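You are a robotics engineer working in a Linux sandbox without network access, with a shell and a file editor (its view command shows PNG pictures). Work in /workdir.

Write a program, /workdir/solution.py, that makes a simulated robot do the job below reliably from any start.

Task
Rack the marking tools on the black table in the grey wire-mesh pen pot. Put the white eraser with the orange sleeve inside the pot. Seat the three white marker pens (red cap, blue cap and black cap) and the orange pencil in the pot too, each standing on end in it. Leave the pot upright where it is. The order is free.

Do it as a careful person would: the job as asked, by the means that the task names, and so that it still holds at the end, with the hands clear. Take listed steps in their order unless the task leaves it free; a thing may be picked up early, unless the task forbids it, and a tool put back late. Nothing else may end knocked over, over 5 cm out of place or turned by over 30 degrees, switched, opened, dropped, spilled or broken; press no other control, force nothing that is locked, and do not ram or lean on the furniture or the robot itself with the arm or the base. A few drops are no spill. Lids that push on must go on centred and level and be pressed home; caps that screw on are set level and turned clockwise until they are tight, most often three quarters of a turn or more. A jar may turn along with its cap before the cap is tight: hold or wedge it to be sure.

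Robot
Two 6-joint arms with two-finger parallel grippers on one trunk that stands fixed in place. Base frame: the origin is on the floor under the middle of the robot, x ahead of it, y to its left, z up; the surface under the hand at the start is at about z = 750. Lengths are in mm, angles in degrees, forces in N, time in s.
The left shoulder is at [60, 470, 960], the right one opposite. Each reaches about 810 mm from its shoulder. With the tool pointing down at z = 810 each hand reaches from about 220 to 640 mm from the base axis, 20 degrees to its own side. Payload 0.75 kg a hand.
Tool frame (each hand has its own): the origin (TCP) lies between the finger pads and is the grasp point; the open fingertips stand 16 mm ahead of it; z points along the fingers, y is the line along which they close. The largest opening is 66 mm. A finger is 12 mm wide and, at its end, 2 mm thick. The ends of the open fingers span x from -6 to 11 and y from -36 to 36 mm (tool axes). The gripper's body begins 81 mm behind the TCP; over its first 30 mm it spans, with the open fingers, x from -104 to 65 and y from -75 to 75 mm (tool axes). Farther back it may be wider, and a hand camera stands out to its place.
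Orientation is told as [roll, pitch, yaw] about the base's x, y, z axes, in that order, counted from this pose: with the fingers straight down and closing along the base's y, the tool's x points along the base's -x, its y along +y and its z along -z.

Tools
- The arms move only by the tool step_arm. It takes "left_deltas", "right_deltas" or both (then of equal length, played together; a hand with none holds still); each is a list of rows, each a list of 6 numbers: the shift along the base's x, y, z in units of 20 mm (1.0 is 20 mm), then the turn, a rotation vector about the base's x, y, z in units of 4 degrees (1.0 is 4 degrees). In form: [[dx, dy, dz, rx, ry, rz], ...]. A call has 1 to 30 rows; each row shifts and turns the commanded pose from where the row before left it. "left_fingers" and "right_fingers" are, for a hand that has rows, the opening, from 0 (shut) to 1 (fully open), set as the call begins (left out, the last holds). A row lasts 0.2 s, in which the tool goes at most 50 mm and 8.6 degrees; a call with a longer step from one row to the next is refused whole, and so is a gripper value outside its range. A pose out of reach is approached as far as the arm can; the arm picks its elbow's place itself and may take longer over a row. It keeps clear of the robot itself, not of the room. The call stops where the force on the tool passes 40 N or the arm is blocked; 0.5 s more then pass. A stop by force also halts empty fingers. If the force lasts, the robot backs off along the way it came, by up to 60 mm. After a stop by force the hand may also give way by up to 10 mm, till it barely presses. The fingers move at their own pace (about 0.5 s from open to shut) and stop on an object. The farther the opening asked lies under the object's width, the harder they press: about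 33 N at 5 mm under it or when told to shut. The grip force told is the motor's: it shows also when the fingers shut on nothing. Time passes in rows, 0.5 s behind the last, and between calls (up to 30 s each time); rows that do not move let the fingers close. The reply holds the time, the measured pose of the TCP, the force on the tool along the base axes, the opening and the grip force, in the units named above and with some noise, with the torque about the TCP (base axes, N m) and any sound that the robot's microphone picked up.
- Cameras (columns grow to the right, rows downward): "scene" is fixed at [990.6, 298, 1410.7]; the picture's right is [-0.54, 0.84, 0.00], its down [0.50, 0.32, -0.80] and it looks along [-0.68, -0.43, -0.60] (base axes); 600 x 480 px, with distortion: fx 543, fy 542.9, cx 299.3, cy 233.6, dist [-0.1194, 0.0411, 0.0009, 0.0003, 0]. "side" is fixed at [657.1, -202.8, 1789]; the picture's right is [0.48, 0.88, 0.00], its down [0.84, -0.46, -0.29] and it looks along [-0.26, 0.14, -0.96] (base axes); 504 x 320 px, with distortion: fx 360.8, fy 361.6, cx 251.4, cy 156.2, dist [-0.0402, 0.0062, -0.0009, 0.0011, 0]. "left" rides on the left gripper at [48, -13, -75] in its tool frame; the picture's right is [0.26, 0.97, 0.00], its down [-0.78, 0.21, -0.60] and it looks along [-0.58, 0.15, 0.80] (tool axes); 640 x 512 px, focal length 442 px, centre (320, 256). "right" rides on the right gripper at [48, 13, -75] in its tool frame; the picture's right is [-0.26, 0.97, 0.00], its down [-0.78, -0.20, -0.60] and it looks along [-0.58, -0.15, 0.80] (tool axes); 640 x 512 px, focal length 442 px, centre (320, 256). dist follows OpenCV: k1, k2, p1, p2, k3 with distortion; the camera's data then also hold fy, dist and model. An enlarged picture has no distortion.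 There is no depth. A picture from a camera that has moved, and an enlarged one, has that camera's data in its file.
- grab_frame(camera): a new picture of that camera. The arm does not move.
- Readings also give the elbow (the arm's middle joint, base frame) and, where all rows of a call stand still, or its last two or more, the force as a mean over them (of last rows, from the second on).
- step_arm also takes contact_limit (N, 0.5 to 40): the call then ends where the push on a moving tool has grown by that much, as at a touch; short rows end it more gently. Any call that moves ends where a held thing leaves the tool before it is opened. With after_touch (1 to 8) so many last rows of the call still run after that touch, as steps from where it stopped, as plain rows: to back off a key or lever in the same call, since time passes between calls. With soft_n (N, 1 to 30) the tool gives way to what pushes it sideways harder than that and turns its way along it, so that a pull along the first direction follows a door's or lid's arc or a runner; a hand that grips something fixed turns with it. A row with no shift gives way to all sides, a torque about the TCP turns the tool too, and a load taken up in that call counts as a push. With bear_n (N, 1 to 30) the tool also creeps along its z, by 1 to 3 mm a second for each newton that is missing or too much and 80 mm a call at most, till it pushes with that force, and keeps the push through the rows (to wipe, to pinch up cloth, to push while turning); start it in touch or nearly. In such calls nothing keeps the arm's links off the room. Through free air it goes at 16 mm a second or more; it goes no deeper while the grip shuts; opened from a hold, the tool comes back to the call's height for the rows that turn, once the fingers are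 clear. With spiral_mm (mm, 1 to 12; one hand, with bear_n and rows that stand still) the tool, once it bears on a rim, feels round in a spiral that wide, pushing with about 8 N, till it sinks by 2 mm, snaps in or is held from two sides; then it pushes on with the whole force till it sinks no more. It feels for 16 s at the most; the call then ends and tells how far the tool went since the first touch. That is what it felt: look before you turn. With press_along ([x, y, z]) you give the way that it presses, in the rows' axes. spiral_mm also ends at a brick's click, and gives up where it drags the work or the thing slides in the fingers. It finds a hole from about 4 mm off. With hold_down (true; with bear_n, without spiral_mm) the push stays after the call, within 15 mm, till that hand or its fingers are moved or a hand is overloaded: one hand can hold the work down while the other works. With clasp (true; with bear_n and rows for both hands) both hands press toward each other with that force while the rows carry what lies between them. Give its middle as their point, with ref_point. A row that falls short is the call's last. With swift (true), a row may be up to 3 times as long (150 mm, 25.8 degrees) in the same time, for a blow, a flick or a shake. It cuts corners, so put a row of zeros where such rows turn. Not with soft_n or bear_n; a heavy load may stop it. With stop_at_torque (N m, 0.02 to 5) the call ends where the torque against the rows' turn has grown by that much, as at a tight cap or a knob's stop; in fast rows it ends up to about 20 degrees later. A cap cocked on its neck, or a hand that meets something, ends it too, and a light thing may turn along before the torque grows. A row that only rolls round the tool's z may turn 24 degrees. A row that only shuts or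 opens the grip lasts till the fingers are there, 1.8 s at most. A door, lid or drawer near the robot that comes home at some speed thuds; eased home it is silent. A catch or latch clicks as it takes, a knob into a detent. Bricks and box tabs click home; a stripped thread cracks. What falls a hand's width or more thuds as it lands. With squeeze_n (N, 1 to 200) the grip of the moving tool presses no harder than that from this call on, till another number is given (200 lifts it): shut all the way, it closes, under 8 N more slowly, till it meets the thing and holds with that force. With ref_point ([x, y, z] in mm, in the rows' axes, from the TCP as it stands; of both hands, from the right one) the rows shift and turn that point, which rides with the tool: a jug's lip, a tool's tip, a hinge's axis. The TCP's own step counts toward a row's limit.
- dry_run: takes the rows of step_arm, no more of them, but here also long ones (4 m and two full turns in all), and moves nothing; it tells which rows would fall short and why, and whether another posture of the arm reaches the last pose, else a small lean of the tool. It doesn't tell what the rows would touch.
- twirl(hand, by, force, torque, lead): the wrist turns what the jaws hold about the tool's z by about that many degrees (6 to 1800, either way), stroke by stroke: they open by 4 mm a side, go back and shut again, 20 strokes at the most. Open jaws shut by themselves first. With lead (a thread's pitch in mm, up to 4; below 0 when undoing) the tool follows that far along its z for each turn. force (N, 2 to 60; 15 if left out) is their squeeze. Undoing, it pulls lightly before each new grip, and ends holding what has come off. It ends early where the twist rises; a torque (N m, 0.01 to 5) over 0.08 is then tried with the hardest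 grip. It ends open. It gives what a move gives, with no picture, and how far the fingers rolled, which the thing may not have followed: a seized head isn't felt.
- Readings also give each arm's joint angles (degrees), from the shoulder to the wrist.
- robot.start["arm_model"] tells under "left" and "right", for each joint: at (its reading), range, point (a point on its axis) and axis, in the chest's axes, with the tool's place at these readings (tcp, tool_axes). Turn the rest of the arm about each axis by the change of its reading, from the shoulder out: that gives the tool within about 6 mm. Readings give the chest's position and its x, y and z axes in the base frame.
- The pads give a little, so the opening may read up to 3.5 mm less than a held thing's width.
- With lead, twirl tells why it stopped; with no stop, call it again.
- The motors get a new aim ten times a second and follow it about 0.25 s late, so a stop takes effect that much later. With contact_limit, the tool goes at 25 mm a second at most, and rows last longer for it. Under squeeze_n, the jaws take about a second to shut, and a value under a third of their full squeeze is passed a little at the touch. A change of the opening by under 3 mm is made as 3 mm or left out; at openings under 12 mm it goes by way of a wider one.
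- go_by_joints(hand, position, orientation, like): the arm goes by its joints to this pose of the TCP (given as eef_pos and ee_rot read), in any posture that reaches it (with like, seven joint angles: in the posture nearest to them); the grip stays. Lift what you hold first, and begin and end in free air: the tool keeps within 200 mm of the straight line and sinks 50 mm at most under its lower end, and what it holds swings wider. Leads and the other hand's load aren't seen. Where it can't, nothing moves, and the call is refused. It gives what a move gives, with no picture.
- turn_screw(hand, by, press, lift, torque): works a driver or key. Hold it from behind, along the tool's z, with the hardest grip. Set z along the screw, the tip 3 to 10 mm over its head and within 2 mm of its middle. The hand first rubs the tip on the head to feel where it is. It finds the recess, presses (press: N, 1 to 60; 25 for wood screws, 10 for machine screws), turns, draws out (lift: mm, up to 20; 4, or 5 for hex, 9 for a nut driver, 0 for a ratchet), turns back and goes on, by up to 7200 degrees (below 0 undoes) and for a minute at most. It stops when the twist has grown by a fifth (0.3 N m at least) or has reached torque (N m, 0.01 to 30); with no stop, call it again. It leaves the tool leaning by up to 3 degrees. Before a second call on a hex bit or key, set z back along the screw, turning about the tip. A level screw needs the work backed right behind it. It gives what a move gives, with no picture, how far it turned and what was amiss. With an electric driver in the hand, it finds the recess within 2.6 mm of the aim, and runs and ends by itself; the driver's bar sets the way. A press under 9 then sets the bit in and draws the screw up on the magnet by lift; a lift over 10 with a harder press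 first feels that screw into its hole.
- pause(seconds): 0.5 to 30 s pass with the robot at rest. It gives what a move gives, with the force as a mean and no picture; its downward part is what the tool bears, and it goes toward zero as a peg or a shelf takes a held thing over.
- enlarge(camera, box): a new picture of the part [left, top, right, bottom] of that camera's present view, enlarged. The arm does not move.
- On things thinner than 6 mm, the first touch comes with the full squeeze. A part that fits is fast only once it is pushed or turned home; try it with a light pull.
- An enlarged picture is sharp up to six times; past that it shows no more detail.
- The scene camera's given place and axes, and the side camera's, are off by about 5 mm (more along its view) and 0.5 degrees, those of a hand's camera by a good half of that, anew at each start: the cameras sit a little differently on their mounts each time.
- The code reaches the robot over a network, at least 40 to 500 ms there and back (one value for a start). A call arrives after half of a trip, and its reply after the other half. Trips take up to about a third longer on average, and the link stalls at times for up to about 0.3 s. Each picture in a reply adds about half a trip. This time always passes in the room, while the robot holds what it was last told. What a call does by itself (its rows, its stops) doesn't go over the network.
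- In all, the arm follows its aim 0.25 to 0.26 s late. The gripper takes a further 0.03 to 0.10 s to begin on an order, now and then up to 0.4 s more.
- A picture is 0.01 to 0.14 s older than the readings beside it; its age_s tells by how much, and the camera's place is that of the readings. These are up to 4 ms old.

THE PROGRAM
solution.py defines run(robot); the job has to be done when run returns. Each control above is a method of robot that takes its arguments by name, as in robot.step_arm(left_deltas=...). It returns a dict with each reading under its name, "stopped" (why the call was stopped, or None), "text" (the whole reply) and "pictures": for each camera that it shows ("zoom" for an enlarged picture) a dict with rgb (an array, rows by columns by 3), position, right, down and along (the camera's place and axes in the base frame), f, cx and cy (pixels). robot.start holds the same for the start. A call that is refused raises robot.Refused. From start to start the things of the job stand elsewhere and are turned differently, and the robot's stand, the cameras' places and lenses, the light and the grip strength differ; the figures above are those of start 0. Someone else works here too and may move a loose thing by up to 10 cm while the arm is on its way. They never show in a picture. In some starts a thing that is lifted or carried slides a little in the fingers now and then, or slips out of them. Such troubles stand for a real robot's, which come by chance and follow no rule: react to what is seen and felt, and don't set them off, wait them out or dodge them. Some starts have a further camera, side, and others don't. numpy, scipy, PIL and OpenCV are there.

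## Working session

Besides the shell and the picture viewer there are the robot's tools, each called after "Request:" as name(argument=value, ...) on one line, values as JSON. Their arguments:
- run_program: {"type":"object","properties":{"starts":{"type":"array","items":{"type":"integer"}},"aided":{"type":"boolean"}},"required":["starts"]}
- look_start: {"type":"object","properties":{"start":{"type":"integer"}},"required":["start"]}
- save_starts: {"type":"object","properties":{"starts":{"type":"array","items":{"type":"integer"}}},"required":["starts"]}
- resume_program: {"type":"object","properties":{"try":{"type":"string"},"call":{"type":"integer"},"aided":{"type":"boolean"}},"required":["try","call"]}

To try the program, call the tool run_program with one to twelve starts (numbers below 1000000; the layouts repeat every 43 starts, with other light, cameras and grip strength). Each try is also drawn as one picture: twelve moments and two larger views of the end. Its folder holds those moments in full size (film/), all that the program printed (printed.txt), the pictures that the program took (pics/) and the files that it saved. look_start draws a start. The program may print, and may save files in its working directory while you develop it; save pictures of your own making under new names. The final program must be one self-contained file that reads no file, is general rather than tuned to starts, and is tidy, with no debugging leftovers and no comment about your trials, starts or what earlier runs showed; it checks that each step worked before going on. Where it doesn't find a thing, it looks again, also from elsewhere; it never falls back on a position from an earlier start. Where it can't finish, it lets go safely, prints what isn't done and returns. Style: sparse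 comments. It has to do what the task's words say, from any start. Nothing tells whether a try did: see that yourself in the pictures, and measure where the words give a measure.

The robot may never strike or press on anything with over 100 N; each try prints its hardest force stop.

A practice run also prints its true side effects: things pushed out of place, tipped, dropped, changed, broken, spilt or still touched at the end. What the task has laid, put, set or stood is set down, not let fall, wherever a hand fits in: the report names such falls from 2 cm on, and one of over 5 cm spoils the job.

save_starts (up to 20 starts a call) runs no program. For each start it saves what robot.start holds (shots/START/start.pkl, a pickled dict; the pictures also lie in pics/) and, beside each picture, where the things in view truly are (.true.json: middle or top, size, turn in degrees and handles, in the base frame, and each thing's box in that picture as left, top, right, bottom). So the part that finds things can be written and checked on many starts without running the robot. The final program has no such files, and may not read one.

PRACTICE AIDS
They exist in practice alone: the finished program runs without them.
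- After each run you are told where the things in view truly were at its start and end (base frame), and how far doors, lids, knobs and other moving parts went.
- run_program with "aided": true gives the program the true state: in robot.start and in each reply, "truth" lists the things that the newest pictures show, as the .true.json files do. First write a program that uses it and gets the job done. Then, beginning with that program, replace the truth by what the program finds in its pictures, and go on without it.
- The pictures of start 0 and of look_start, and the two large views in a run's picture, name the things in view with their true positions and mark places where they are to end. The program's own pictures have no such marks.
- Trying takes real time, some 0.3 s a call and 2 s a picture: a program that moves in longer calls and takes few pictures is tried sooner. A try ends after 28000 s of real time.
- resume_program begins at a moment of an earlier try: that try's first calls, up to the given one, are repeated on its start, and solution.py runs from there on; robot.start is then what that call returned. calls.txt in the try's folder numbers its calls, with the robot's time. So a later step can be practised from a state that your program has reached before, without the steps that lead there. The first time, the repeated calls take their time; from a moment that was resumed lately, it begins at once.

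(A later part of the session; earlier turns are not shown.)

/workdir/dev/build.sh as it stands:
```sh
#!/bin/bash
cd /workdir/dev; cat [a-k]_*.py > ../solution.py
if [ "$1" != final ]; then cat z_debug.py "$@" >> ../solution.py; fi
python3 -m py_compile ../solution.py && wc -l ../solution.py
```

Request:
run_program(starts=[127929,843119,387456,630946,887827,782137,175448,499470,83136,921073,668677,979247])

```text
start 127929: the program ran to its end; ended at 713 s after 343 calls; force stops 0; side effects: none; picture: runs/035_start127929/film.png
truly, at the start (base frame, mm): eraser middle [384.0, 100.0, 756.0], turned 107.0 degrees; pen pot middle [442.0, 229.0, 799.0], turned -52.0 degrees; marker pen middle [559.0, 375.0, 759.0], turned 29.0 degrees; marker pen middle [312.0, 354.0, 759.0], turned -42.0 degrees; marker pen middle [510.0, -37.0, 759.0], turned -112.0 degrees; orange pencil middle [302.0, 207.0, 753.0], turned 117.0 degrees; narrow cloth offcut middle [665.0, -329.0, 751.0], its own corners [[595.0, -275.0, 751.0], [649.0, -378.0, 752.0], [732.0, -349.0, 750.0], [734.0, -295.0, 762.0]], 100% lying open
truly, at the end (base frame, mm): eraser middle [451.0, 233.0, 785.0], turned 99.0 degrees; pen pot middle [442.0, 230.0, 799.0], turned -52.0 degrees; marker pen middle [454.0, 212.0, 821.0], turned -121.0 degrees; marker pen middle [429.0, 212.0, 821.0], turned 4.0 degrees; marker pen middle [428.0, 240.0, 821.0], turned -124.0 degrees; orange pencil middle [460.0, 247.0, 811.0], turned 139.0 degrees
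the red marker isn't where it was | cpu 122 calls 343 pictures 115 attempts {'eraser': 2, 'pencil': 1, 're

start 843119: the program ran to its end; ended at 738 s after 296 calls; force stops 0; side effects: none; picture: runs/035_start843119/film.png
truly, at the start (base frame, mm): eraser middle [493.0, -52.0, 756.0], turned 73.0 degrees; pen pot middle [580.0, 186.0, 799.0], turned 9.0 degrees; marker pen middle [501.0, 277.0, 759.0], turned 176.0 degrees; marker pen middle [278.0, 375.0, 759.0], turned 104.0 degrees; marker pen middle [332.0, 67.0, 759.0], turned 17.0 degrees; orange pencil middle [340.0, 150.0, 753.0], turned 17.0 degrees; white tailor's chalk middle [300.0, -1.0, 753.0], turned -90.0 degrees
truly, at the end (base frame, mm): eraser middle [589.0, 176.0, 785.0], turned -148.0 degrees; pen pot middle [580.0, 186.0, 799.0], turned 9.0 degrees; marker pen middle [595.0, 198.0, 821.0], turned -71.0 degrees; marker pen middle [566.0, 169.0, 821.0], turned -10.0 degrees; marker pen middle [564.0, 196.0, 821.0], turned -80.0 degrees; orange pencil middle [573.0, 211.0, 817.0], turned -63.0 degrees
the black marker isn't where it was | cpu 111 calls 296 pictures 105 attempts {'eraser': 2, 'pencil': 1, 're

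start 387456: the program ran to its end; ended at 643 s after 297 calls; force stops 0; side effects: none; picture: runs/035_start387456/film.png
truly, at the start (base frame, mm): eraser middle [532.0, -206.0, 756.0], turned 94.0 degrees; pen pot middle [500.0, -78.0, 799.0], turned -90.0 degrees; marker pen middle [556.0, 125.0, 759.0], turned -73.0 degrees; marker pen middle [421.0, 152.0, 759.0], turned 62.0 degrees; marker pen middle [532.0, -315.0, 759.0], turned -41.0 degrees; orange pencil middle [373.0, -144.0, 753.0], turned 62.0 degrees; white tailor's chalk middle [350.0, -278.0, 753.0], turned -90.0 degrees
truly, at the end (base frame, mm): eraser middle [505.0, -74.0, 785.0], turned 103.0 degrees; pen pot middle [500.0, -78.0, 799.0], turned -90.0 degrees; marker pen middle [495.0, -58.0, 821.0], turned -18.0 degrees; marker pen middle [513.0, -95.0, 821.0], turned 71.0 degrees; marker pen middle [485.0, -94.0, 821.0], turned -6.0 degrees; orange pencil middle [473.0, -80.0, 817.0], turned 26.0 degrees
the red marker isn't where it was | cpu 120 calls 297 pictures 104 attempts {'eraser': 2, 'pencil': 1, 're

start 630946: the program ran to its end; ended at 746 s after 345 calls; force stops 0; side effects: none; picture: runs/035_start630946/film.png
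truly, at the start (base frame, mm): eraser middle [383.0, 111.0, 756.0], turned -161.0 degrees; pen pot middle [532.0, 161.0, 799.0], turned 104.0 degrees; marker pen middle [414.0, 331.0, 759.0], turned -91.0 degrees; marker pen middle [281.0, 327.0, 759.0], turned -84.0 degrees; marker pen middle [403.0, -124.0, 759.0], turned -112.0 degrees; orange pencil middle [373.0, 196.0, 753.0], turned -143.0 degrees; white tailor's chalk middle [250.0, -39.0, 753.0], turned -90.0 degrees
truly, at the end (base frame, mm): eraser middle [539.0, 157.0, 785.0], turned -58.0 degrees; pen pot middle [532.0, 161.0, 799.0], turned 105.0 degrees; marker pen middle [550.0, 177.0, 821.0], turned -93.0 degrees; marker pen middle [527.0, 142.0, 821.0], turned 19.0 degrees; marker pen middle [514.0, 168.0, 821.0], turned -55.0 degrees; orange pencil middle [526.0, 188.0, 818.0], turned 120.0 degrees; narrow cloth offcut middle [615.0, -379.0, 751.0], its own corners [[544.0, -325.0, 751.0], [599.0, -428.0, 752.0], [682.0, -399.0, 750.0], [684.0, -345.0, 762.0]], 100% lying open
cpu 117 calls 345 pictures 116 attempts {'eraser': 3, 'pencil': 1, 're

start 887827: the program ran to its end; ended at 648 s after 365 calls; force stops 0; side effects: none; picture: runs/035_start887827/film.png
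truly, at the start (base frame, mm): eraser middle [470.0, 104.0, 756.0], turned 4.0 degrees; pen pot middle [462.0, 193.0, 799.0], turned -156.0 degrees; marker pen middle [611.0, 249.0, 759.0], turned 117.0 degrees; marker pen middle [274.0, 339.0, 759.0], turned 151.0 degrees; marker pen middle [419.0, -138.0, 759.0], turned 47.0 degrees; orange pencil middle [311.0, 251.0, 753.0], turned 163.0 degrees; white tailor's chalk middle [300.0, -29.0, 753.0], turned -90.0 degrees
truly, at the end (base frame, mm): eraser middle [461.0, 188.0, 785.0], turned -147.0 degrees; pen pot middle [462.0, 193.0, 799.0], turned -156.0 degrees; marker pen middle [480.0, 190.0, 821.0], turned -87.0 degrees; marker pen middle [467.0, 212.0, 821.0], turned -86.0 degrees; marker pen middle [444.0, 206.0, 821.0], turned -15.0 degrees; orange pencil middle [457.0, 172.0, 810.0], turned 161.0 degrees
cpu 120 calls 365 pictures 126 attempts {'eraser': 2, 'pencil': 2, 're

start 782137: the program ran to its end; ended at 594 s after 296 calls; force stops 0; side effects: none; picture: runs/035_start782137/film.png
truly, at the start (base frame, mm): eraser middle [464.0, -377.0, 756.0], turned -6.0 degrees; pen pot middle [400.0, -192.0, 799.0], turned -90.0 degrees; marker pen middle [483.0, 7.0, 759.0], turned -116.0 degrees; marker pen middle [299.0, 93.0, 759.0], turned 46.0 degrees; marker pen middle [292.0, -402.0, 759.0], turned 83.0 degrees; orange pencil middle [280.0, -162.0, 753.0], turned -69.0 degrees; white tailor's chalk middle [250.0, -392.0, 753.0], turned -90.0 degrees
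truly, at the end (base frame, mm): eraser middle [402.0, -187.0, 785.0], turned 93.0 degrees; pen pot middle [400.0, -192.0, 799.0], turned -90.0 degrees; marker pen middle [419.0, -200.0, 821.0], turned -11.0 degrees; marker pen middle [379.0, -182.0, 821.0], turned -84.0 degrees; marker pen middle [384.0, -206.0, 821.0], turned 77.0 degrees; orange pencil middle [400.0, -219.0, 817.0], turned 91.0 degrees; white tailor's chalk middle [250.0, -392.0, 753.0], turned -90.0 degrees; narrow cloth offcut middle [615.0, -379.0, 751.0], its own corners [[544.0, -325.0, 751.0], [599.0, -428.0, 752.0], [682.0, -399.0, 750.0], [684.0, -345.0, 762.0]], 100% lying open
cpu 128 calls 296 pictures 107 attempts {'eraser': 2, 'pencil': 2, 're

start 175448: the program ran to its end; ended at 731 s after 358 calls; force stops 0; side effects: none; picture: runs/035_start175448/film.png
truly, at the start (base frame, mm): eraser middle [519.0, -26.0, 756.0], turned 153.0 degrees; pen pot middle [464.0, 238.0, 799.0], turned 82.0 degrees; marker pen middle [610.0, 368.0, 759.0], turned 95.0 degrees; marker pen middle [265.0, 354.0, 759.0], turned -58.0 degrees; marker pen middle [460.0, 62.0, 759.0], turned -162.0 degrees; orange pencil middle [336.0, 195.0, 753.0], turned -140.0 degrees; white tailor's chalk middle [300.0, 5.0, 753.0], turned -90.0 degrees
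truly, at the end (base frame, mm): eraser middle [479.0, 236.0, 785.0], turned 101.0 degrees; pen pot middle [464.0, 238.0, 799.0], turned 82.0 degrees; marker pen middle [464.0, 218.0, 821.0], turned -116.0 degrees; marker pen middle [470.0, 259.0, 821.0], turned -95.0 degrees; marker pen middle [444.0, 239.0, 821.0], turned -34.0 degrees; orange pencil middle [451.0, 260.0, 818.0], turned 116.0 degrees
[35] TEXT ['stopped in row 1 (left hand): the held thing left the tool | the left arm stopped: stopped in row 1 (left hand): the held thing lef | [257] TEXT ['stopped in row 11 (left hand): the held thing left the to | the left arm stopped: stopped in row 11 (left hand): the held thing le | cpu 162 calls 358 pictures 133 attempts {'eraser': 3, 'pencil': 1, 're

start 499470: the program ran to its end; ended at 734 s after 352 calls; force stops 0; side effects: none; picture: runs/035_start499470/film.png
truly, at the start (base frame, mm): eraser middle [482.0, -11.0, 756.0], turned -5.0 degrees; pen pot middle [573.0, 90.0, 799.0], turned -107.0 degrees; marker pen middle [540.0, 286.0, 759.0], turned -56.0 degrees; marker pen middle [276.0, 299.0, 759.0], turned -137.0 degrees; marker pen middle [351.0, -230.0, 759.0], turned 24.0 degrees; orange pencil middle [373.0, 79.0, 753.0], turned -40.0 degrees; white tailor's chalk middle [300.0, -109.0, 753.0], turned -90.0 degrees
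truly, at the end (base frame, mm): eraser middle [592.0, 80.0, 785.0], turned 119.0 degrees; pen pot middle [573.0, 90.0, 799.0], turned -106.0 degrees; marker pen middle [593.0, 104.0, 821.0], turned -65.0 degrees; marker pen middle [571.0, 73.0, 821.0], turned -5.0 degrees; marker pen middle [557.0, 96.0, 821.0], turned -80.0 degrees; orange pencil middle [575.0, 116.0, 818.0], turned 90.0 degrees
cpu 119 calls 352 pictures 131 attempts {'eraser': 2, 'pencil': 2, 're

start 83136: the program ran to its end; ended at 663 s after 309 calls; force stops 0; side effects: none; picture: runs/035_start83136/film.png
truly, at the start (base frame, mm): eraser middle [578.0, 66.0, 756.0], turned -106.0 degrees; pen pot middle [630.0, 172.0, 799.0], turned -138.0 degrees; marker pen middle [531.0, 308.0, 759.0], turned -150.0 degrees; marker pen middle [383.0, 338.0, 759.0], turned 51.0 degrees; marker pen middle [365.0, -163.0, 759.0], turned -68.0 degrees; orange pencil middle [363.0, 10.0, 753.0], turned 174.0 degrees; white tailor's chalk middle [350.0, -67.0, 753.0], turned -90.0 degrees
truly, at the end (base frame, mm): eraser middle [648.0, 162.0, 785.0], turned -103.0 degrees; pen pot middle [630.0, 172.0, 799.0], turned -138.0 degrees; marker pen middle [644.0, 187.0, 821.0], turned 2.0 degrees; marker pen middle [624.0, 154.0, 821.0], turned -3.0 degrees; marker pen middle [617.0, 190.0, 821.0], turned 2.0 degrees; orange pencil middle [604.0, 171.0, 817.0], turned 179.0 degrees
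cpu 104 calls 309 pictures 107 attempts {'eraser': 3, 'pencil': 1, 're

start 921073: the program ran to its end; ended at 770 s after 337 calls; force stops 1, the hardest at 40 N; side effects: none; picture: runs/035_start921073/film.png
truly, at the start (base frame, mm): eraser middle [583.0, 157.0, 756.0], turned 41.0 degrees; pen pot middle [456.0, 128.0, 799.0], turned -123.0 degrees; marker pen middle [597.0, 320.0, 759.0], turned 161.0 degrees; marker pen middle [389.0, 291.0, 759.0], turned 161.0 degrees; marker pen middle [303.0, -92.0, 759.0], turned -7.0 degrees; orange pencil middle [307.0, 65.0, 753.0], turned -53.0 degrees; white tailor's chalk middle [300.0, -29.0, 753.0], turned -90.0 degrees
truly, at the end (base frame, mm): eraser middle [458.0, 117.0, 785.0], turned -18.0 degrees; pen pot middle [456.0, 128.0, 799.0], turned -123.0 degrees; marker pen middle [475.0, 133.0, 821.0], turned -115.0 degrees; marker pen middle [459.0, 148.0, 821.0], turned -17.0 degrees; marker pen middle [437.0, 117.0, 821.0], turned 33.0 degrees; orange pencil middle [464.0, 102.0, 817.0], turned -133.0 degrees
cpu 107 calls 337 pictures 113 attempts {'eraser': 3, 'pencil': 1, 're

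start 668677: the program ran to its end; ended at 596 s after 310 calls; force stops 0; side effects: none; picture: runs/035_start668677/film.png
truly, at the start (base frame, mm): eraser middle [484.0, -30.0, 756.0], turned -66.0 degrees; pen pot middle [400.0, -11.0, 799.0], turned -90.0 degrees; marker pen middle [511.0, 236.0, 759.0], turned 46.0 degrees; marker pen middle [296.0, 255.0, 759.0], turned -85.0 degrees; marker pen middle [371.0, -293.0, 759.0], turned -114.0 degrees; orange pencil middle [300.0, -103.0, 753.0], turned 47.0 degrees; white tailor's chalk middle [250.0, -211.0, 753.0], turned -90.0 degrees; small card sheet middle [657.0, -155.0, 750.0], its own corners [[525.0, -30.0, 750.0], [584.0, -321.0, 750.0], [790.0, -279.0, 751.0], [730.0, 12.0, 750.0]], 100% lying open
truly, at the end (base frame, mm): eraser middle [403.0, -9.0, 785.0], turned -68.0 degrees; pen pot middle [401.0, -11.0, 799.0], turned -90.0 degrees; marker pen middle [396.0, 8.0, 821.0], turned -108.0 degrees; marker pen middle [420.0, -22.0, 821.0], turned -125.0 degrees; marker pen middle [392.0, -30.0, 821.0], turned -11.0 degrees; orange pencil middle [374.0, -10.0, 817.0], turned -161.0 degrees; white tailor's chalk middle [250.0, -211.0, 753.0], turned -90.0 degrees; narrow cloth offcut middle [615.0, -329.0, 751.0], its own corners [[545.0, -275.0, 751.0], [599.0, -378.0, 752.0], [682.0, -349.0, 750.0], [684.0, -295.0, 762.0]], 100% lying open
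cpu 124 calls 310 pictures 116 attempts {'eraser': 2, 'pencil': 2, 're

start 979247: the program ran to its end; ended at 584 s after 300 calls; force stops 0; side effects: none; picture: runs/035_start979247/film.png
truly, at the start (base frame, mm): eraser middle [519.0, -26.0, 756.0], turned 153.0 degrees; pen pot middle [464.0, 238.0, 799.0], turned 82.0 degrees; marker pen middle [610.0, 368.0, 759.0], turned 95.0 degrees; marker pen middle [265.0, 354.0, 759.0], turned -58.0 degrees; marker pen middle [460.0, 62.0, 759.0], turned -162.0 degrees; orange pencil middle [336.0, 195.0, 753.0], turned -140.0 degrees; white tailor's chalk middle [300.0, 5.0, 753.0], turned -90.0 degrees
truly, at the end (base frame, mm): eraser middle [449.0, 224.0, 785.0], turned 97.0 degrees; pen pot middle [464.0, 238.0, 799.0], turned 82.0 degrees; marker pen middle [483.0, 225.0, 821.0], turned 4.0 degrees; marker pen middle [481.0, 249.0, 821.0], turned -90.0 degrees; marker pen middle [453.0, 248.0, 821.0], turned 3.0 degrees; orange pencil middle [462.0, 211.0, 817.0], turned -118.0 degrees
cpu 126 calls 300 pictures 108 attempts {'eraser': 2, 'pencil': 1, 're
```

```bash
cd /workdir/runs && for r in 035_start127929 035_start843119 035_start387456 035_start175448; do echo == $r; cat $r/printed.txt | cut -c1-220; grep -nE "lay |lose|SETBACK|isn't|LAY|LOSE" $r/dbg.txt | cut -c1-170 | head -30; done; cat ../dev/z_debug.py | head -120
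```

```text
== 035_start127929
the red marker isn't where it was | cpu 122 calls 343 pictures 115 attempts {'eraser': 2, 'pencil': 1, 're
3:lay red marker [550.8 379.7 759. ]
4:lay blue marker [302.1 359.2 759. ]
5:lay pencil [297.1 210.2 753.6]
6:lay pot [435.7 230.5 750. ]
7:lay eraser [391.4 101.1 756. ]
8:lay black marker [505.5 -34.7 759. ]
53:lay eraser [420.6  92.1 779.8]
116:lay red marker [479.1 332.2 759. ]
118:the red marker isn't where it was
167:plan left cost 0.1 lay slant -90 tool [319. 350. 766.] az -41 cpu 65
191:lower lay cost 0.7 foot [361.5  56.4 759. ] top [478.5 123.6 759. ] az 30
197:lay blue marker [420.3  89.5 758.4]
250:plan right cost 0.1 lay slant -114 tool [512. -36. 768.] az 68 cpu 81
275:lower lay cost 0.3 foot [ 510.  -127.5  759. ] top [510.    7.5 759. ] az 90
281:lay black marker [508.9 -60.5 758.9]
== 035_start843119
the black marker isn't where it was | cpu 111 calls 296 pictures 105 attempts {'eraser': 2, 'pencil': 1, 're
3:lay red marker [516.4 271.4 759. ]
4:lay blue marker [290. 372. 759.]
5:lay pencil [355.3 146.8 753.6]
6:lay pot [595.8 181.6 750. ]
7:lay eraser [491.1 -46.2 756. ]
8:lay black marker [328.2  74.4 759. ]
15:lay red marker [525.4 257.8 759.4]
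18:lay red marker [498.7 288.3 762.4]
55:lay eraser [450.2   2.7 782.2]
230:the black marker isn't where it was
237:lay black marker [411.2 121.5 759. ]
== 035_start387456
the red marker isn't where it was | cpu 120 calls 297 pictures 104 attempts {'eraser': 2, 'pencil': 1, 're
3:lay red marker [560.4 125.2 759. ]
4:lay pencil [ 378.5 -139.3  753.6]
5:lay blue marker [424.8 153.  759. ]
6:lay pot [503.6 -77.1 750. ]
7:lay eraser [ 532.9 -206.8  756. ]
8:lay black marker [ 532.5 -312.2  759. ]
53:lay eraser [ 451.5 -208.3  782.3]
119:the red marker isn't where it was
126:lay red marker [591.7 185.7 759. ]
== 035_start175448
[35] TEXT ['stopped in row 1 (left hand): the held thing left the tool | the left arm stopped: stopped in row 1 (left hand): the held thing lef | [257] TEXT ['stopped in row 11 (left hand): the held thing left the to | t
3:lay red marker [606.5 367.8 759. ]
4:lay blue marker [264.9 357.7 759. ]
5:lay pencil [340.8 192.5 753.6]
6:lay pot [469.3 234.4 750. ]
7:lay eraser [514.4 -24.4 756. ]
8:lay black marker [456.4  63.  759. ]
45:lay eraser [517.8 -25.7 756. ]
77:lay eraser [420.9 -30.9 780.1]
183:plan left cost 0.1 lay slant -102 tool [268. 355. 770.] az 120 cpu 83
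207:lower lay cost 1.9 foot [301.9 235.6 759. ] top [418.1 304.4 759. ] az 30
213:lay blue marker [359.  270.8 759.2]
309:lay black marker [441.3  42.  759. ]


import sys, pickle, copy, time, traceback
np.set_printoptions(precision=1, suppress=True, linewidth=220, legacy='1.25')
import builtins, io
OUT = io.StringIO()
def print(*a):
    if a and isinstance(a[0], (ArithmeticError, ValueError, cv2.error)): builtins.print(traceback.format_exc(), file=OUT)
    builtins.print(*a, file=OUT)
KIND = {'pot': 'pen pot', 'eraser': 'eraser', 'pencil': 'orange pencil'}
class Spy:
    def __init__(s, robot):
        s.robot, s.start, s.Refused = robot, robot.start, robot.Refused
        s.n, s.t, s.truth, s.pic, s.log, s.npic = 0, 0, robot.start.get('truth', []), None, [], 0
    def __getattr__(s, name):
        def call(**k):
            o = getattr(s.robot, name)(**k); s.n += 1; s.t = o.get('t', s.t); s.truth = o.get('truth', s.truth)
            if o.get('pictures'):
                (c, p), = list(o['pictures'].items())[:1]; s.npic += 1; s.pic = (s.n, c, {a: b for a, b in p.items() if a != 'rgb'})
            if o.get('stopped'): print(f'[{s.n}] STOP', o['stopped'])
            extra = [l for l in o['text'].split('\n') if any(w in l.lower() for w in ('sound', 'thud', 'click', 'heard', 'slid', 'left the', 'reach'))]
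            if extra: print(f'[{s.n}] TEXT', extra)
            if 'left_eef_pos' in o: s.last = o
            return o
        return call
def true_of(spy, name, pose):
    c = [t for t in spy.truth if t['name'] == KIND.get(name, 'marker pen')]
    mid = pose.p + (49 * UP if name == 'pot' else 0)
    return min(c, key=lambda t: norm(t['centre'] - mid)) if c else None
def tell(spy, belief, name, P=None):
    P = P or belief.pose(name); t = true_of(spy, name, P)
    if t is None: return f'{name[:3]}@{P.p.round()}' + (f' lean {math.degrees(math.acos(min(1, abs(P.R[2, 0])))):.0f}' if abs(P.R[2, 0]) > .1 else '')
    e = P.p + (49 * UP if name == 'pot' else 0) - t['centre']
    s = f'{name[:3]}{e}'
    if name != 'pot' and (t.get('tilt') or abs(P.R[2, 0]) > .1):
        a = P.R[:, 0] * np.sign(P.R[2, 0]); s += f' az{math.degrees(heading(a)):.0f} el{math.degrees(math.asin(min(1, a[2]))):.0f} (T yaw{t.get("yaw"):.0f} tilt{t.get("tilt")} z{t.get("foot_top_z")[0]:.0f})'
    return s
def plain(o):
    if isinstance(o, Pose): return ('pose', o.p.copy(), o.R.copy())
    if isinstance(o, dict): return {k: plain(v) for k, v in o.items()}
    return copy.deepcopy(o)
def run(robot):
    spy = Spy(robot); G = globals()
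    if 'prepare' in G: prepare(spy)
    job = Job(spy); B = job.belief
    def hook(obj, name, after=None, before=None):
        f = obj[name] if isinstance(obj, dict) else getattr(obj, name)
        def g(*a, **k):
            if before: before(*a, **k)
            r = f(*a, **k)
            if after: after(r, *a, **k)
            return r
        if isinstance(obj, dict): obj[name] = g
        else: setattr(obj, name, g)
    def snap(r, camera, *a, **k):
        if r is not None:
            r.call = spy.pic[0]
            spy.log.append(dict(pic=spy.pic, npic=spy.npic, camera=camera, belief=plain({k: getattr(B, k) for k in ('x', 'P', 'base', 'holder', 'q', 'mount')}),
                                opening=dict(job.arms.opening), truth=spy.truth, racked=list(job.racked), facing=dict(job.eyes.facing)))
    hook(job.eyes, 'view', snap)
    def seen(r, view, *a, **k):
        if a and a[0] and (a[0] == ["eraser"] or "eraser" not in a[0]) and sys._getframe(2).f_code.co_name == "observe": return
        print(f'[{view.call}] t={spy.t:.0f} {view.camera}:', '; '.join(tell(spy, B, n) + f' m{Trace(view, n, B.pose(n)).match():.2f}' for n in sorted(r)))
    hook(job.eyes, 'observe', seen)
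    hook(job.eyes, 'discover', lambda r, views, names, *a: print(f'[{views[0].call}] discover', '; '.join(tell(spy, B, n) if n in B.base else n + ' NOT FOUND' for n in names)))
    def pursued(r, views, name, guesses, *a, **k):
        print(f'[{views[0].call}] pursue n={len(guesses)} score {r[0]:.2f}', tell(spy, B, name, r[1]), 'moved', (r[1].p - guesses[0].p), f'{math.degrees(norm(turn_between(r[1].R[:, 0], guesses[0].R[:, 0]))):.0f}deg',
              ' '.join(f'{v.camera[:2]}:{Trace(v, name, r[1]).match():.2f}/{Trace(v, name, r[1]).in_sight():.1f}' for v in views))
    hook(G, 'pursue', pursued)
    hook(job.arms, 'go', lambda r, hand, goal, *a, **k: print(f'[{spy.n}] go {goal.p.round()} miss {r:.1f} off {B.tool(hand).p - goal.p} w {job.arms.opening[hand]} F {spy.last.get(hand + "_ft_force")}'))
    hook(job.arms, 'touch_down', lambda r, hand, goal: print(f'[{spy.n}] touch {B.tool(hand).p[2] - goal.p[2]:.1f} Fz {job.arms.borne[hand]}'))
    hook(job.arms, 'grip', lambda r, hand, w: print(f'[{spy.n}] grip {w:.0f} -> {r} tool {B.tool(hand).p} lowest {placed(finger_points(r), B.tool(hand))[:, 2].min():.1f}'))
    hook(job, 'travel', lambda r, hand, goal, *a, **k: print(f'[{spy.n}] travel {hand} {np.degrees(goal).round()} err {np.degrees(np.abs(B.q[hand] - goal)).max():.1f}'))
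    hook(job, 'advance', before=lambda name, *a: print('=====', name))
    hook(job, 'recover', before=lambda: print('!!!!! RECOVER', spy.n))
    def grasped(r, self, *a):
        hand, g = r
        if not g: return print('plan none')
        T = g.tool(B.pose(g.name))
        print(f'plan {hand} cost {g.cost:.1f} {g.goal} slant {math.degrees(slant_of(g.name, g.grip)):.0f} tool {T.p.round()} az {math.degrees(heading(-T.R[:, 0])):.0f} cpu {time.process_time() - t0:.0f}')
    hook(Planner, 'grasp', grasped)
    def lowering(hand, name, P, top):
        f, t = ends(name, P.pose); o = B.pose('pot').p + 4 * UP if P.goal == 'pot' else 0
        print(f'lower {P.goal} cost {P.cost:.1f} foot {f - o} top {t - o} az {math.degrees(heading(P.tool(B.own_pose(name)).R[:, 2])):.0f}')
    hook(job, 'lower', before=lowering)
    def reviewed(r, hand, *a):
        tp = true_of(spy, 'pot', B.pose('pot'))
        for t in spy.truth if tp else ():
            d = np.array(t['centre'], float) - tp['centre']
            if norm(d[:2]) < 60: print('   TRUE', t['name'], d if t is not tp else t['centre'], 'yaw', t['yaw'], 'tilt', t['tilt'], t['foot_top_z'])
    hook(job, 'rack', reviewed); hook(job.eyes, 'strays', lambda r, v: print('strays', r))
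    moves = []
    hook(job.arms, 'send', lambda r, hand, tools, *a, **k: moves.append((spy.n, hand, [solve(hand, t) for t in tools], B.q[hand].copy(), r, job.held(hand), spy.last.get(hand + '_ft_force'))))
    hook(job.arms, 'jump', lambda r, hand, q: (moves.append((spy.n, hand, [q], B.q[hand].copy(), 'jump', None, None)), print(f'[{spy.n}] jump', hand)))
    hook(job.eyes, 'lay', lambda r, name, pose, *a: print('lay', name, pose.p))
    if 'extra' in G: extra(job, spy, hook)
    t0 = time.process_time()
    try: job.run()
    except Exception: print(traceback.format_exc())
    print('cpu', round(time.process_time() - t0), 'calls', spy.n, 'pictures', len(spy.log), 'attempts', job.attempts)
    for h in HANDS: k = B.x[B.slot[h]]; print(h, np.degrees(k[:6]), k[6:9], k[15:18], 'sd', np.sqrt(np.diag(B.P))[B.slot[h]][15:18])
    for c in job.eyes.fixed: k = B.x[B.slot[c]]; print(c, k[:3], np.degrees(k[3:]))
    open('dbg.txt', 'w').write(OUT.getvalue())
    builtins.print(' | '.join(l[:70] for l in OUT.getvalue().split('\n') if l.startswith(('the ', 'there ', 'something', 'Not ', 'The ', 'Traceback', 'cpu')) or 'TEXT' in l)[-700:])
    pickle.dump(spy.log, open('log.pkl', 'wb')); pickle.dump(moves, open('moves.pkl', 'wb'))
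```

```bash
cd /workdir/runs && sed -n 108,124p 035_start127929/dbg.txt | cut -c1-200; echo; sed -n 110,128p 035_start387456/dbg.txt | cut -c1-200; echo; sed -n 9,22p 035_start843119/dbg.txt | cut -c1-200;  sed -n 220,240p 035_start843119/dbg.txt | cut -c1-200
```

```text
[100] pursue n=1 score 0.51 era@[450. 234. 784.] lean 2 moved [ 0.2  1.3 -0.3] 2deg le:0.45/1.0 sc:0.41/1.0 si:0.66/1.0
[100] pursue n=1786 score 0.51 era@[450. 234. 784.] lean 2 moved [ 0.2  1.3 -0.3] 2deg le:0.45/1.0 sc:0.41/1.0 si:0.66/1.0
===== red marker
plan left cost 0.3 pot slant 66 tool [510. 351. 768.] az 29 cpu 56
[103] travel left [-18.  20.  96.   4.  59. -47.] err 0.3
[104] t=268 left: red@[557. 377. 759.] m0.88
[105] travel left [-20.  26. 105.  26.  39. -69.] err 0.3
[106] go [510. 351. 828.] miss 0.9 off [ 0.8 -0.3 -0.5] w 34.0 F [7.6, -3.0, -8.3]
lay red marker [479.1 332.2 759. ]
[107] t=272 left: red@[479. 332. 759.] m0.60
the red marker isn't where it was
!!!!! RECOVER 107
[109] go [510. 351. 828.] miss 2.1 off [ 1.8 -0.3  1.4] w 34.0 F [15.0, -5.5, -6.7]
===== red marker
plan left cost 0.3 pot slant 66 tool [527. 357. 768.] az -152 cpu 57
[112] travel left [ -8.  38.  65. -11.  86. 149.] err 0.4
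[113] t=288 left: blu@[313. 355. 759.] m0.80; pen@[303. 208. 754.] m0.80; pot@[442. 231. 749.] m0.60; red@[480. 332. 759.] m0.87

[98] travel left [-61.  27.  75.  38.  68. 100.] err 0.2
[99] t=254 left: blu@[423. 154. 759.] m0.85; pot@[502. -76. 749.] m0.70; red@[560. 127. 759.] m0.93
[100] travel left [-26.  39.  64. -11.  71.  50.] err 0.1
[101] t=261 left: bla@[ 535. -310.  759.] m0.61; pot@[502. -76. 749.] m0.80; red@[560. 127. 759.] m0.85
[102] travel left [-19.  38.  88. -56.  40.  93.] err 0.2
[103] go [543. 183. 827.] miss 0.6 off [-0.3 -0.3 -0.8] w 34.0 F [13.6, -4.5, -6.7]
[104] t=265 left: 
[105] t=265 scene: blu@[423. 154. 759.] m0.72; pot@[502. -76. 749.] m0.86
[106] t=265 side: blu@[423. 154. 759.] m0.78
the red marker isn't where it was
!!!!! RECOVER 106
[108] go [543. 183. 827.] miss 1.2 off [0.6 0.9 0.5] w 34.0 F [-16.4, 4.9, 2.1]
===== red marker
[110] travel left [  8. -25. 128.   0.  77.   0.] err 0.2
[111] t=277 scene: bla@[ 535. -310.  759.] m0.64; blu@[423. 154. 759.] m0.81; pen@[ 376. -140.  754.] m0.90; pot@[502. -75. 749.] m0.55
[112] t=277 side: bla@[ 535. -310.  759.] m0.75; blu@[423. 154. 759.] m0.81; pen@[ 376. -140.  754.] m0.85; pot@[502. -76. 750.] m0.20
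lay red marker [591.7 185.7 759. ]
[111] discover red@[592. 186. 759.]
plan left cost 0.0 pot slant 50 tool [572. 241. 767.] az -70 cpu 62

[3] discover pot@[592. 187. 750.]; era@[489. -48. 756.]; pen@[353. 151. 754.]; red@[513. 276. 759.]; blu@[287. 375. 759.]; bla@[326.  72. 759.]
[3] t=6 scene: bla@[339.  70. 759.] m0.73; blu@[282. 376. 759.] m0.89; era@[500. -50. 756.] m0.70; pen@[347. 152. 754.] m0.83; red@[507. 276. 759.] m0.94
[4] t=6 side: bla@[335.  70. 759.] m0.73; blu@[280. 376. 759.] m0.87; era@[496. -50. 756.] m0.80; pen@[343. 153. 754.] m0.75; red@[504. 276. 759.] m0.92
===== eraser
plan right cost 0.0 stand slant 48 tool [488. -75. 767.] az 73 cpu 34
[5] travel right [53. 28. 61. -0. 81.  0.] err 0.5
lay red marker [525.4 257.8 759.4]
[6] t=43 right: era@[491. -48. 756.] m0.76; pen@[338. 153. 754.] m0.50; pot@[577. 189. 750.] m0.56; red@[539. 277. 759.] m0.49
[7] travel right [ 39.  41.  59.  15.  70. -61.] err 0.7
lay red marker [498.7 288.3 762.4]
[8] t=49 right: bla@[331.  71. 759.] m0.83; era@[492. -47. 756.] m0.80; pot@[578. 190. 750.] m0.56; red@[499. 282. 759.] m0.85
[9] travel right [ 67.  41.  58. -19.  71.  56.] err 0.6
[10] t=56 right: era@[492. -47. 756.] m0.68; pot@[578. 190. 750.] m0.63
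[12] travel right [  65.   32.   67.  -34.   54. -128.] err 0.1
plan left cost 0.1 pot slant 58 tool [390.  84. 768.] az -164 cpu 72
[199] travel left [-47.  39.  64.  -4.  82. 123.] err 0.4
[200] t=514 left: bla@[336.  68. 759.] m0.83; pen@[344. 149. 753.] m0.64
[201] travel left [-42.  52.  57. -22.  89. 131.] err 0.4
[202] go [390.  84. 828.] miss 0.9 off [-0.8 -0.1 -0.8] w 33.7 F [-4.7, 5.0, 1.4]
[203] t=518 left: bla@[336.  68. 759.] m0.79; pen@[344. 149. 753.] m0.67
[204] go [390.  84. 786.] miss 0.9 off [-0.3  0.6 -1. ] w 33.7 F [-17.7, 15.6, 5.5]
[205] t=522 left: 
[206] t=522 scene: pen@[344. 149. 753.] m0.87
[207] t=522 side: pen@[344. 149. 753.] m0.86
the black marker isn't where it was
!!!!! RECOVER 207
[209] go [390.  84. 828.] miss 1.1 off [-0.8 -0.8 -0.5] w 33.7 F [-1.7, 1.9, -7.2]
===== black marker
[212] travel left [ 35. -25. 128.   0.  77.   0.] err 1.0
[213] t=544 scene: pen@[344. 149. 753.] m0.83; pot@[584. 184. 749.] m0.70
[214] t=544 side: pen@[344. 149. 753.] m0.72; pot@[584. 185. 749.] m0.19
lay black marker [411.2 121.5 759. ]
[213] discover bla@[411. 122. 759.]
plan left cost 0.0 pot slant 50 tool [356. 100. 767.] az 21 cpu 84
[216] travel left [-59.  26.  87.  15.  66. -80.] err 0.2
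```

```bash
cd /workdir/dev && mkdir -p old/v26 && cp [a-k]_*.py old/v26/ && ./build.sh x3.py && cat x3.py
```

```text
2445 ../solution.py
def extra(job, spy, hook):
    del job.eyes.fixed['side']
    job.parked = {hand: job.eyes.parking(hand) for hand in HANDS}
```

Request:
run_program(starts=[926524,138419,211995,424505,752737,133654,28477,688387,501601,589716,815301,5293])

```text
start 926524: the program ran to its end; ended at 1191 s after 566 calls; force stops 0; side effects: marker red on the floor; marker red was dropped, not set down; picture: runs/036_start926524/film.png
truly, at the start (base frame, mm): eraser middle [532.0, 120.0, 756.0], turned -24.0 degrees; pen pot middle [569.0, 245.0, 799.0], turned -97.0 degrees; marker pen middle [452.0, 356.0, 759.0], turned -86.0 degrees; marker pen middle [243.0, 350.0, 759.0], turned 81.0 degrees; marker pen middle [434.0, 87.0, 759.0], turned -85.0 degrees; orange pencil middle [350.0, 197.0, 753.0], turned -41.0 degrees; white tailor's chalk middle [300.0, -15.0, 753.0], turned -90.0 degrees
truly, at the end (base frame, mm): eraser middle [573.0, 232.0, 785.0], turned 16.0 degrees; pen pot middle [568.0, 244.0, 799.0], turned -97.0 degrees; marker pen middle [484.0, 589.0, 9.0], turned 19.0 degrees; marker pen middle [587.0, 252.0, 821.0], turned -31.0 degrees; marker pen middle [566.0, 261.0, 821.0], turned -4.0 degrees; orange pencil middle [588.0, 224.0, 815.0], turned 66.0 degrees
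the red marker isn't where it was | [144] TEXT ['heard: thud', 'stopped in row 9 (left hand): the held thi | the left arm stopped: stopped in row 9 (left hand): the held thing lef | the red marker can't be found | the red marker can't be found | the red marker can't be found | Not done: the red marker isn't in the pot. | cpu 229 calls 566 pictures 221 attempts {'eraser': 3, 'pencil': 2, 're

start 138419: the program ran to its end; ended at 651 s after 336 calls; force stops 0; side effects: none; picture: runs/036_start138419/film.png
truly, at the start (base frame, mm): eraser middle [503.0, 48.0, 756.0], turned 143.0 degrees; pen pot middle [486.0, 239.0, 799.0], turned 14.0 degrees; marker pen middle [543.0, 408.0, 759.0], turned -88.0 degrees; marker pen middle [397.0, 365.0, 759.0], turned 147.0 degrees; marker pen middle [383.0, -48.0, 759.0], turned 88.0 degrees; orange pencil middle [267.0, 274.0, 753.0], turned -127.0 degrees; narrow cloth offcut middle [665.0, -279.0, 751.0], its own corners [[595.0, -225.0, 751.0], [649.0, -328.0, 752.0], [732.0, -299.0, 750.0], [734.0, -245.0, 762.0]], 100% lying open
truly, at the end (base frame, mm): eraser middle [491.0, 222.0, 785.0], turned 39.0 degrees; pen pot middle [486.0, 239.0, 799.0], turned 14.0 degrees; marker pen middle [509.0, 241.0, 821.0], turned -114.0 degrees; marker pen middle [489.0, 260.0, 821.0], turned -65.0 degrees; marker pen middle [464.0, 236.0, 821.0], turned 3.0 degrees; orange pencil middle [467.0, 259.0, 817.0], turned -36.0 degrees
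the eraser isn't where it was | cpu 92 calls 336 pictures 106 attempts {'eraser': 4, 'pencil': 1, 'red

start 211995: the program ran to its end; ended at 645 s after 322 calls; force stops 0; side effects: none; picture: runs/036_start211995/film.png
truly, at the start (base frame, mm): eraser middle [385.0, -333.0, 756.0], turned 95.0 degrees; pen pot middle [450.0, -180.0, 799.0], turned -90.0 degrees; marker pen middle [601.0, 50.0, 759.0], turned 59.0 degrees; marker pen middle [422.0, 70.0, 759.0], turned 167.0 degrees; marker pen middle [270.0, -428.0, 759.0], turned -90.0 degrees; orange pencil middle [325.0, -83.0, 753.0], turned 94.0 degrees; white tailor's chalk middle [300.0, -380.0, 753.0], turned -90.0 degrees; narrow cloth offcut middle [665.0, -379.0, 751.0], its own corners [[595.0, -325.0, 751.0], [649.0, -428.0, 752.0], [732.0, -399.0, 750.0], [734.0, -345.0, 762.0]], 100% lying open
truly, at the end (base frame, mm): eraser middle [457.0, -180.0, 785.0], turned 108.0 degrees; pen pot middle [450.0, -180.0, 799.0], turned -90.0 degrees; marker pen middle [451.0, -161.0, 821.0], turned -1.0 degrees; marker pen middle [460.0, -201.0, 821.0], turned 3.0 degrees; marker pen middle [431.0, -186.0, 821.0], turned 22.0 degrees; orange pencil middle [439.0, -204.0, 818.0], turned -124.0 degrees; white tailor's chalk middle [300.0, -380.0, 753.0], turned -90.0 degrees
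the black marker isn't where it was | cpu 96 calls 322 pictures 93 attempts {'eraser': 2, 'pencil': 1, 'red

start 424505: the program ran to its end; ended at 474 s after 272 calls; force stops 0; side effects: none; picture: runs/036_start424505/film.png
truly, at the start (base frame, mm): eraser middle [578.0, 165.0, 756.0], turned 173.0 degrees; pen pot middle [499.0, 266.0, 799.0], turned -106.0 degrees; marker pen middle [602.0, 403.0, 759.0], turned 166.0 degrees; marker pen middle [390.0, 366.0, 759.0], turned -98.0 degrees; marker pen middle [365.0, -73.0, 759.0], turned 105.0 degrees; orange pencil middle [268.0, 62.0, 753.0], turned 41.0 degrees; narrow cloth offcut middle [665.0, -279.0, 751.0], its own corners [[595.0, -225.0, 751.0], [649.0, -328.0, 752.0], [732.0, -299.0, 750.0], [734.0, -245.0, 762.0]], 100% lying open
truly, at the end (base frame, mm): eraser middle [516.0, 268.0, 785.0], turned -69.0 degrees; pen pot middle [499.0, 266.0, 799.0], turned -106.0 degrees; marker pen middle [507.0, 245.0, 821.0], turned -116.0 degrees; marker pen middle [503.0, 284.0, 821.0], turned -124.0 degrees; marker pen middle [486.0, 256.0, 821.0], turned 3.0 degrees; orange pencil middle [474.0, 275.0, 817.0], turned -175.0 degrees
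cpu 75 calls 272 pictures 84 attempts {'eraser': 3, 'pencil': 1, 'red

start 752737: the program ran to its end; ended at 1142 s after 520 calls; force stops 0; side effects: none; picture: runs/036_start752737/film.png
truly, at the start (base frame, mm): eraser middle [537.0, -218.0, 756.0], turned 128.0 degrees; pen pot middle [455.0, 41.0, 799.0], turned -165.0 degrees; marker pen middle [589.0, 213.0, 759.0], turned -51.0 degrees; marker pen middle [295.0, 225.0, 759.0], turned 8.0 degrees; marker pen middle [421.0, -145.0, 759.0], turned -123.0 degrees; orange pencil middle [291.0, -14.0, 753.0], turned 55.0 degrees; white tailor's chalk middle [330.0, -150.0, 753.0], turned -90.0 degrees
truly, at the end (base frame, mm): eraser middle [465.0, 54.0, 785.0], turned -130.0 degrees; pen pot middle [455.0, 41.0, 799.0], turned -164.0 degrees; marker pen middle [470.0, 26.0, 821.0], turned -119.0 degrees; marker pen middle [451.0, 17.0, 821.0], turned 19.0 degrees; marker pen middle [446.0, 56.0, 821.0], turned 20.0 degrees; orange pencil middle [429.0, 46.0, 817.0], turned 160.0 degrees; white tailor's chalk middle [330.0, -150.0, 753.0], turned -90.0 degrees
the red marker isn't where it was | the red marker isn't where it was | the red marker isn't where it was | the red marker isn't where it was | the red marker isn't where it was | the red marker isn't where it was | the red marker isn't where it was | the red marker isn't where it was | the red marker isn't where it was | the red marker isn't where it was | cpu 149 calls 520 pictures 172 attempts {'eraser': 2, 'pencil': 1, 're

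start 133654: the program ran to its end; ended at 826 s after 358 calls; force stops 1, the hardest at 40 N; side effects: none; picture: runs/036_start133654/film.png
truly, at the start (base frame, mm): eraser middle [464.0, -377.0, 756.0], turned -6.0 degrees; pen pot middle [400.0, -192.0, 799.0], turned -90.0 degrees; marker pen middle [483.0, 7.0, 759.0], turned -116.0 degrees; marker pen middle [299.0, 93.0, 759.0], turned 46.0 degrees; marker pen middle [292.0, -402.0, 759.0], turned 83.0 degrees; orange pencil middle [280.0, -162.0, 753.0], turned -69.0 degrees; white tailor's chalk middle [250.0, -392.0, 753.0], turned -90.0 degrees
truly, at the end (base frame, mm): eraser middle [409.0, -191.0, 785.0], turned 112.0 degrees; pen pot middle [401.0, -193.0, 799.0], turned -90.0 degrees; marker pen middle [401.0, -176.0, 821.0], turned 78.0 degrees; marker pen middle [414.0, -216.0, 821.0], turned -94.0 degrees; marker pen middle [387.0, -209.0, 821.0], turned 4.0 degrees; orange pencil middle [380.0, -178.0, 817.0], turned 129.0 degrees; white tailor's chalk middle [250.0, -392.0, 753.0], turned -90.0 degrees; narrow cloth offcut middle [615.0, -379.0, 751.0], its own corners [[545.0, -325.0, 751.0], [599.0, -428.0, 752.0], [682.0, -399.0, 750.0], [684.0, -345.0, 762.0]], 100% lying open
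the blue marker isn't where it was | the black marker isn't where it was | cpu 101 calls 358 pictures 102 attempts {'eraser': 2, 'pencil': 2, 're

start 28477: the program ran to its end; ended at 502 s after 261 calls; force stops 0; side effects: none; picture: runs/036_start28477/film.png
truly, at the start (base frame, mm): eraser middle [400.0, -343.0, 756.0], turned -52.0 degrees; pen pot middle [400.0, -121.0, 799.0], turned -90.0 degrees; marker pen middle [489.0, 81.0, 759.0], turned -16.0 degrees; marker pen middle [313.0, -57.0, 759.0], turned 79.0 degrees; marker pen middle [466.0, -363.0, 759.0], turned 88.0 degrees; orange pencil middle [221.0, -54.0, 753.0], turned 141.0 degrees; white tailor's chalk middle [250.0, -321.0, 753.0], turned -90.0 degrees; narrow cloth offcut middle [615.0, -329.0, 751.0], its own corners [[545.0, -275.0, 751.0], [599.0, -378.0, 752.0], [682.0, -349.0, 750.0], [684.0, -295.0, 762.0]], 100% lying open
truly, at the end (base frame, mm): eraser middle [412.0, -122.0, 785.0], turned 106.0 degrees; pen pot middle [403.0, -123.0, 799.0], turned -91.0 degrees; marker pen middle [410.0, -102.0, 821.0], turned -94.0 degrees; marker pen middle [405.0, -146.0, 821.0], turned -86.0 degrees; marker pen middle [386.0, -129.0, 821.0], turned -49.0 degrees; orange pencil middle [383.0, -107.0, 816.0], turned -29.0 degrees; white tailor's chalk middle [250.0, -321.0, 753.0], turned -90.0 degrees; narrow cloth offcut middle [615.0, -329.0, 751.0], its own corners [[545.0, -275.0, 751.0], [599.0, -378.0, 752.0], [682.0, -349.0, 750.0], [684.0, -295.0, 762.0]], 100% lying open
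the black marker isn't where it was | cpu 74 calls 261 pictures 80 attempts {'eraser': 2, 'pencil': 1, 'red

start 688387: the program ran to its end; ended at 572 s after 293 calls; force stops 0; side effects: none; picture: runs/036_start688387/film.png
truly, at the start (base frame, mm): eraser middle [585.0, -126.0, 756.0], turned 102.0 degrees; pen pot middle [500.0, -124.0, 799.0], turned -90.0 degrees; marker pen middle [499.0, 140.0, 759.0], turned -84.0 degrees; marker pen middle [400.0, -8.0, 759.0], turned 167.0 degrees; marker pen middle [492.0, -416.0, 759.0], turned 19.0 degrees; orange pencil middle [360.0, -92.0, 753.0], turned 20.0 degrees; white tailor's chalk middle [350.0, -324.0, 753.0], turned -90.0 degrees; narrow cloth offcut middle [715.0, -329.0, 751.0], its own corners [[645.0, -275.0, 751.0], [699.0, -378.0, 752.0], [782.0, -349.0, 750.0], [784.0, -295.0, 762.0]], 100% lying open; curl of ravelled yarn middle [752.0, -303.0, 755.0], its own corners [[753.0, -291.0, 753.0], [739.0, -304.0, 751.0], [748.0, -314.0, 755.0], [770.0, -305.0, 760.0]], 100% lying open; frayed cloth sliver middle [759.0, -282.0, 756.0], its own corners [[746.0, -269.0, 751.0], [766.0, -300.0, 762.0], [768.0, -294.0, 761.0], [755.0, -271.0, 753.0]], 100% lying open
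truly, at the end (base frame, mm): eraser middle [502.0, -122.0, 785.0], turned 109.0 degrees; pen pot middle [499.0, -125.0, 799.0], turned -90.0 degrees; marker pen middle [488.0, -108.0, 821.0], turned -33.0 degrees; marker pen middle [518.0, -140.0, 821.0], turned 78.0 degrees; marker pen middle [493.0, -145.0, 821.0], turned -4.0 degrees; orange pencil middle [473.0, -125.0, 817.0], turned -23.0 degrees; white tailor's chalk middle [350.0, -324.0, 753.0], turned -90.0 degrees
the black marker isn't where it was | cpu 86 calls 293 pictures 90 attempts {'eraser': 2, 'pencil': 1, 'red

start 501601: the program ran to its end; ended at 795 s after 371 calls; force stops 0; side effects: none; picture: runs/036_start501601/film.png
truly, at the start (base frame, mm): eraser middle [470.0, 104.0, 756.0], turned 4.0 degrees; pen pot middle [462.0, 193.0, 799.0], turned -156.0 degrees; marker pen middle [611.0, 249.0, 759.0], turned 117.0 degrees; marker pen middle [274.0, 339.0, 759.0], turned 150.0 degrees; marker pen middle [419.0, -138.0, 759.0], turned 47.0 degrees; orange pencil middle [311.0, 251.0, 753.0], turned 163.0 degrees; white tailor's chalk middle [300.0, -29.0, 753.0], turned -90.0 degrees
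truly, at the end (base frame, mm): eraser middle [472.0, 203.0, 785.0], turned 57.0 degrees; pen pot middle [462.0, 195.0, 799.0], turned -155.0 degrees; marker pen middle [481.0, 184.0, 821.0], turned 172.0 degrees; marker pen middle [455.0, 177.0, 821.0], turned -2.0 degrees; marker pen middle [449.0, 208.0, 821.0], turned -125.0 degrees; orange pencil middle [437.0, 184.0, 817.0], turned 38.0 degrees
[100] TEXT ['stopped in row 14 (left hand): the held thing left the to | the left arm stopped: stopped in row 14 (left hand): the held thing le | cpu 87 calls 371 pictures 109 attempts {'eraser': 2, 'pencil': 2, 'red

start 589716: the program ran to its end; ended at 718 s after 326 calls; force stops 0; side effects: none; picture: runs/036_start589716/film.png
truly, at the start (base frame, mm): eraser middle [420.0, -127.0, 756.0], turned -152.0 degrees; pen pot middle [500.0, 35.0, 799.0], turned -54.0 degrees; marker pen middle [601.0, 77.0, 759.0], turned 72.0 degrees; marker pen middle [441.0, 196.0, 759.0], turned -124.0 degrees; marker pen middle [417.0, -251.0, 759.0], turned 135.0 degrees; orange pencil middle [387.0, 31.0, 753.0], turned -130.0 degrees; white tailor's chalk middle [350.0, -146.0, 753.0], turned -90.0 degrees
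truly, at the end (base frame, mm): eraser middle [518.0, 45.0, 785.0], turned -10.0 degrees; pen pot middle [501.0, 32.0, 799.0], turned -53.0 degrees; marker pen middle [520.0, 20.0, 821.0], turned -16.0 degrees; marker pen middle [500.0, 15.0, 821.0], turned -4.0 degrees; marker pen middle [495.0, 50.0, 821.0], turned 20.0 degrees; orange pencil middle [476.0, 34.0, 817.0], turned 176.0 degrees; white tailor's chalk middle [350.0, -146.0, 753.0], turned -90.0 degrees
the eraser isn't where it was | cpu 112 calls 326 pictures 99 attempts {'eraser': 4, 'pencil': 1, 'red

start 815301: the program ran to its end; ended at 500 s after 255 calls; force stops 0; side effects: none; picture: runs/036_start815301/film.png
truly, at the start (base frame, mm): eraser middle [593.0, -215.0, 756.0], turned 79.0 degrees; pen pot middle [500.0, -104.0, 799.0], turned -90.0 degrees; marker pen middle [555.0, 139.0, 759.0], turned 109.0 degrees; marker pen middle [479.0, 81.0, 759.0], turned -106.0 degrees; marker pen middle [438.0, -372.0, 759.0], turned 56.0 degrees; orange pencil middle [388.0, -142.0, 753.0], turned 106.0 degrees; white tailor's chalk middle [350.0, -304.0, 753.0], turned -90.0 degrees
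truly, at the end (base frame, mm): eraser middle [505.0, -102.0, 785.0], turned 105.0 degrees; pen pot middle [500.0, -105.0, 799.0], turned -91.0 degrees; marker pen middle [493.0, -87.0, 821.0], turned -28.0 degrees; marker pen middle [514.0, -128.0, 821.0], turned 21.0 degrees; marker pen middle [487.0, -121.0, 821.0], turned -18.0 degrees; orange pencil middle [478.0, -97.0, 810.0], turned -103.0 degrees; white tailor's chalk middle [350.0, -304.0, 753.0], turned -90.0 degrees
cpu 78 calls 255 pictures 75 attempts {'eraser': 2, 'pencil': 1, 'red

start 5293: the program ran to its end; ended at 641 s after 328 calls; force stops 0; side effects: none; picture: runs/036_start5293/film.png
truly, at the start (base frame, mm): eraser middle [384.0, 100.0, 756.0], turned 107.0 degrees; pen pot middle [442.0, 229.0, 799.0], turned -52.0 degrees; marker pen middle [559.0, 375.0, 759.0], turned 29.0 degrees; marker pen middle [312.0, 354.0, 759.0], turned -42.0 degrees; marker pen middle [510.0, -37.0, 759.0], turned -112.0 degrees; orange pencil middle [302.0, 207.0, 753.0], turned 117.0 degrees; white tailor's chalk middle [300.0, 15.0, 753.0], turned -90.0 degrees
truly, at the end (base frame, mm): eraser middle [445.0, 226.0, 785.0], turned 158.0 degrees; pen pot middle [442.0, 229.0, 799.0], turned -52.0 degrees; marker pen middle [459.0, 239.0, 821.0], turned -116.0 degrees; marker pen middle [427.0, 211.0, 821.0], turned -131.0 degrees; marker pen middle [436.0, 250.0, 821.0], turned -5.0 degrees; orange pencil middle [416.0, 238.0, 817.0], turned -48.0 degrees
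the red marker isn't where it was | cpu 91 calls 328 pictures 98 attempts {'eraser': 2, 'pencil': 1, 'red
```

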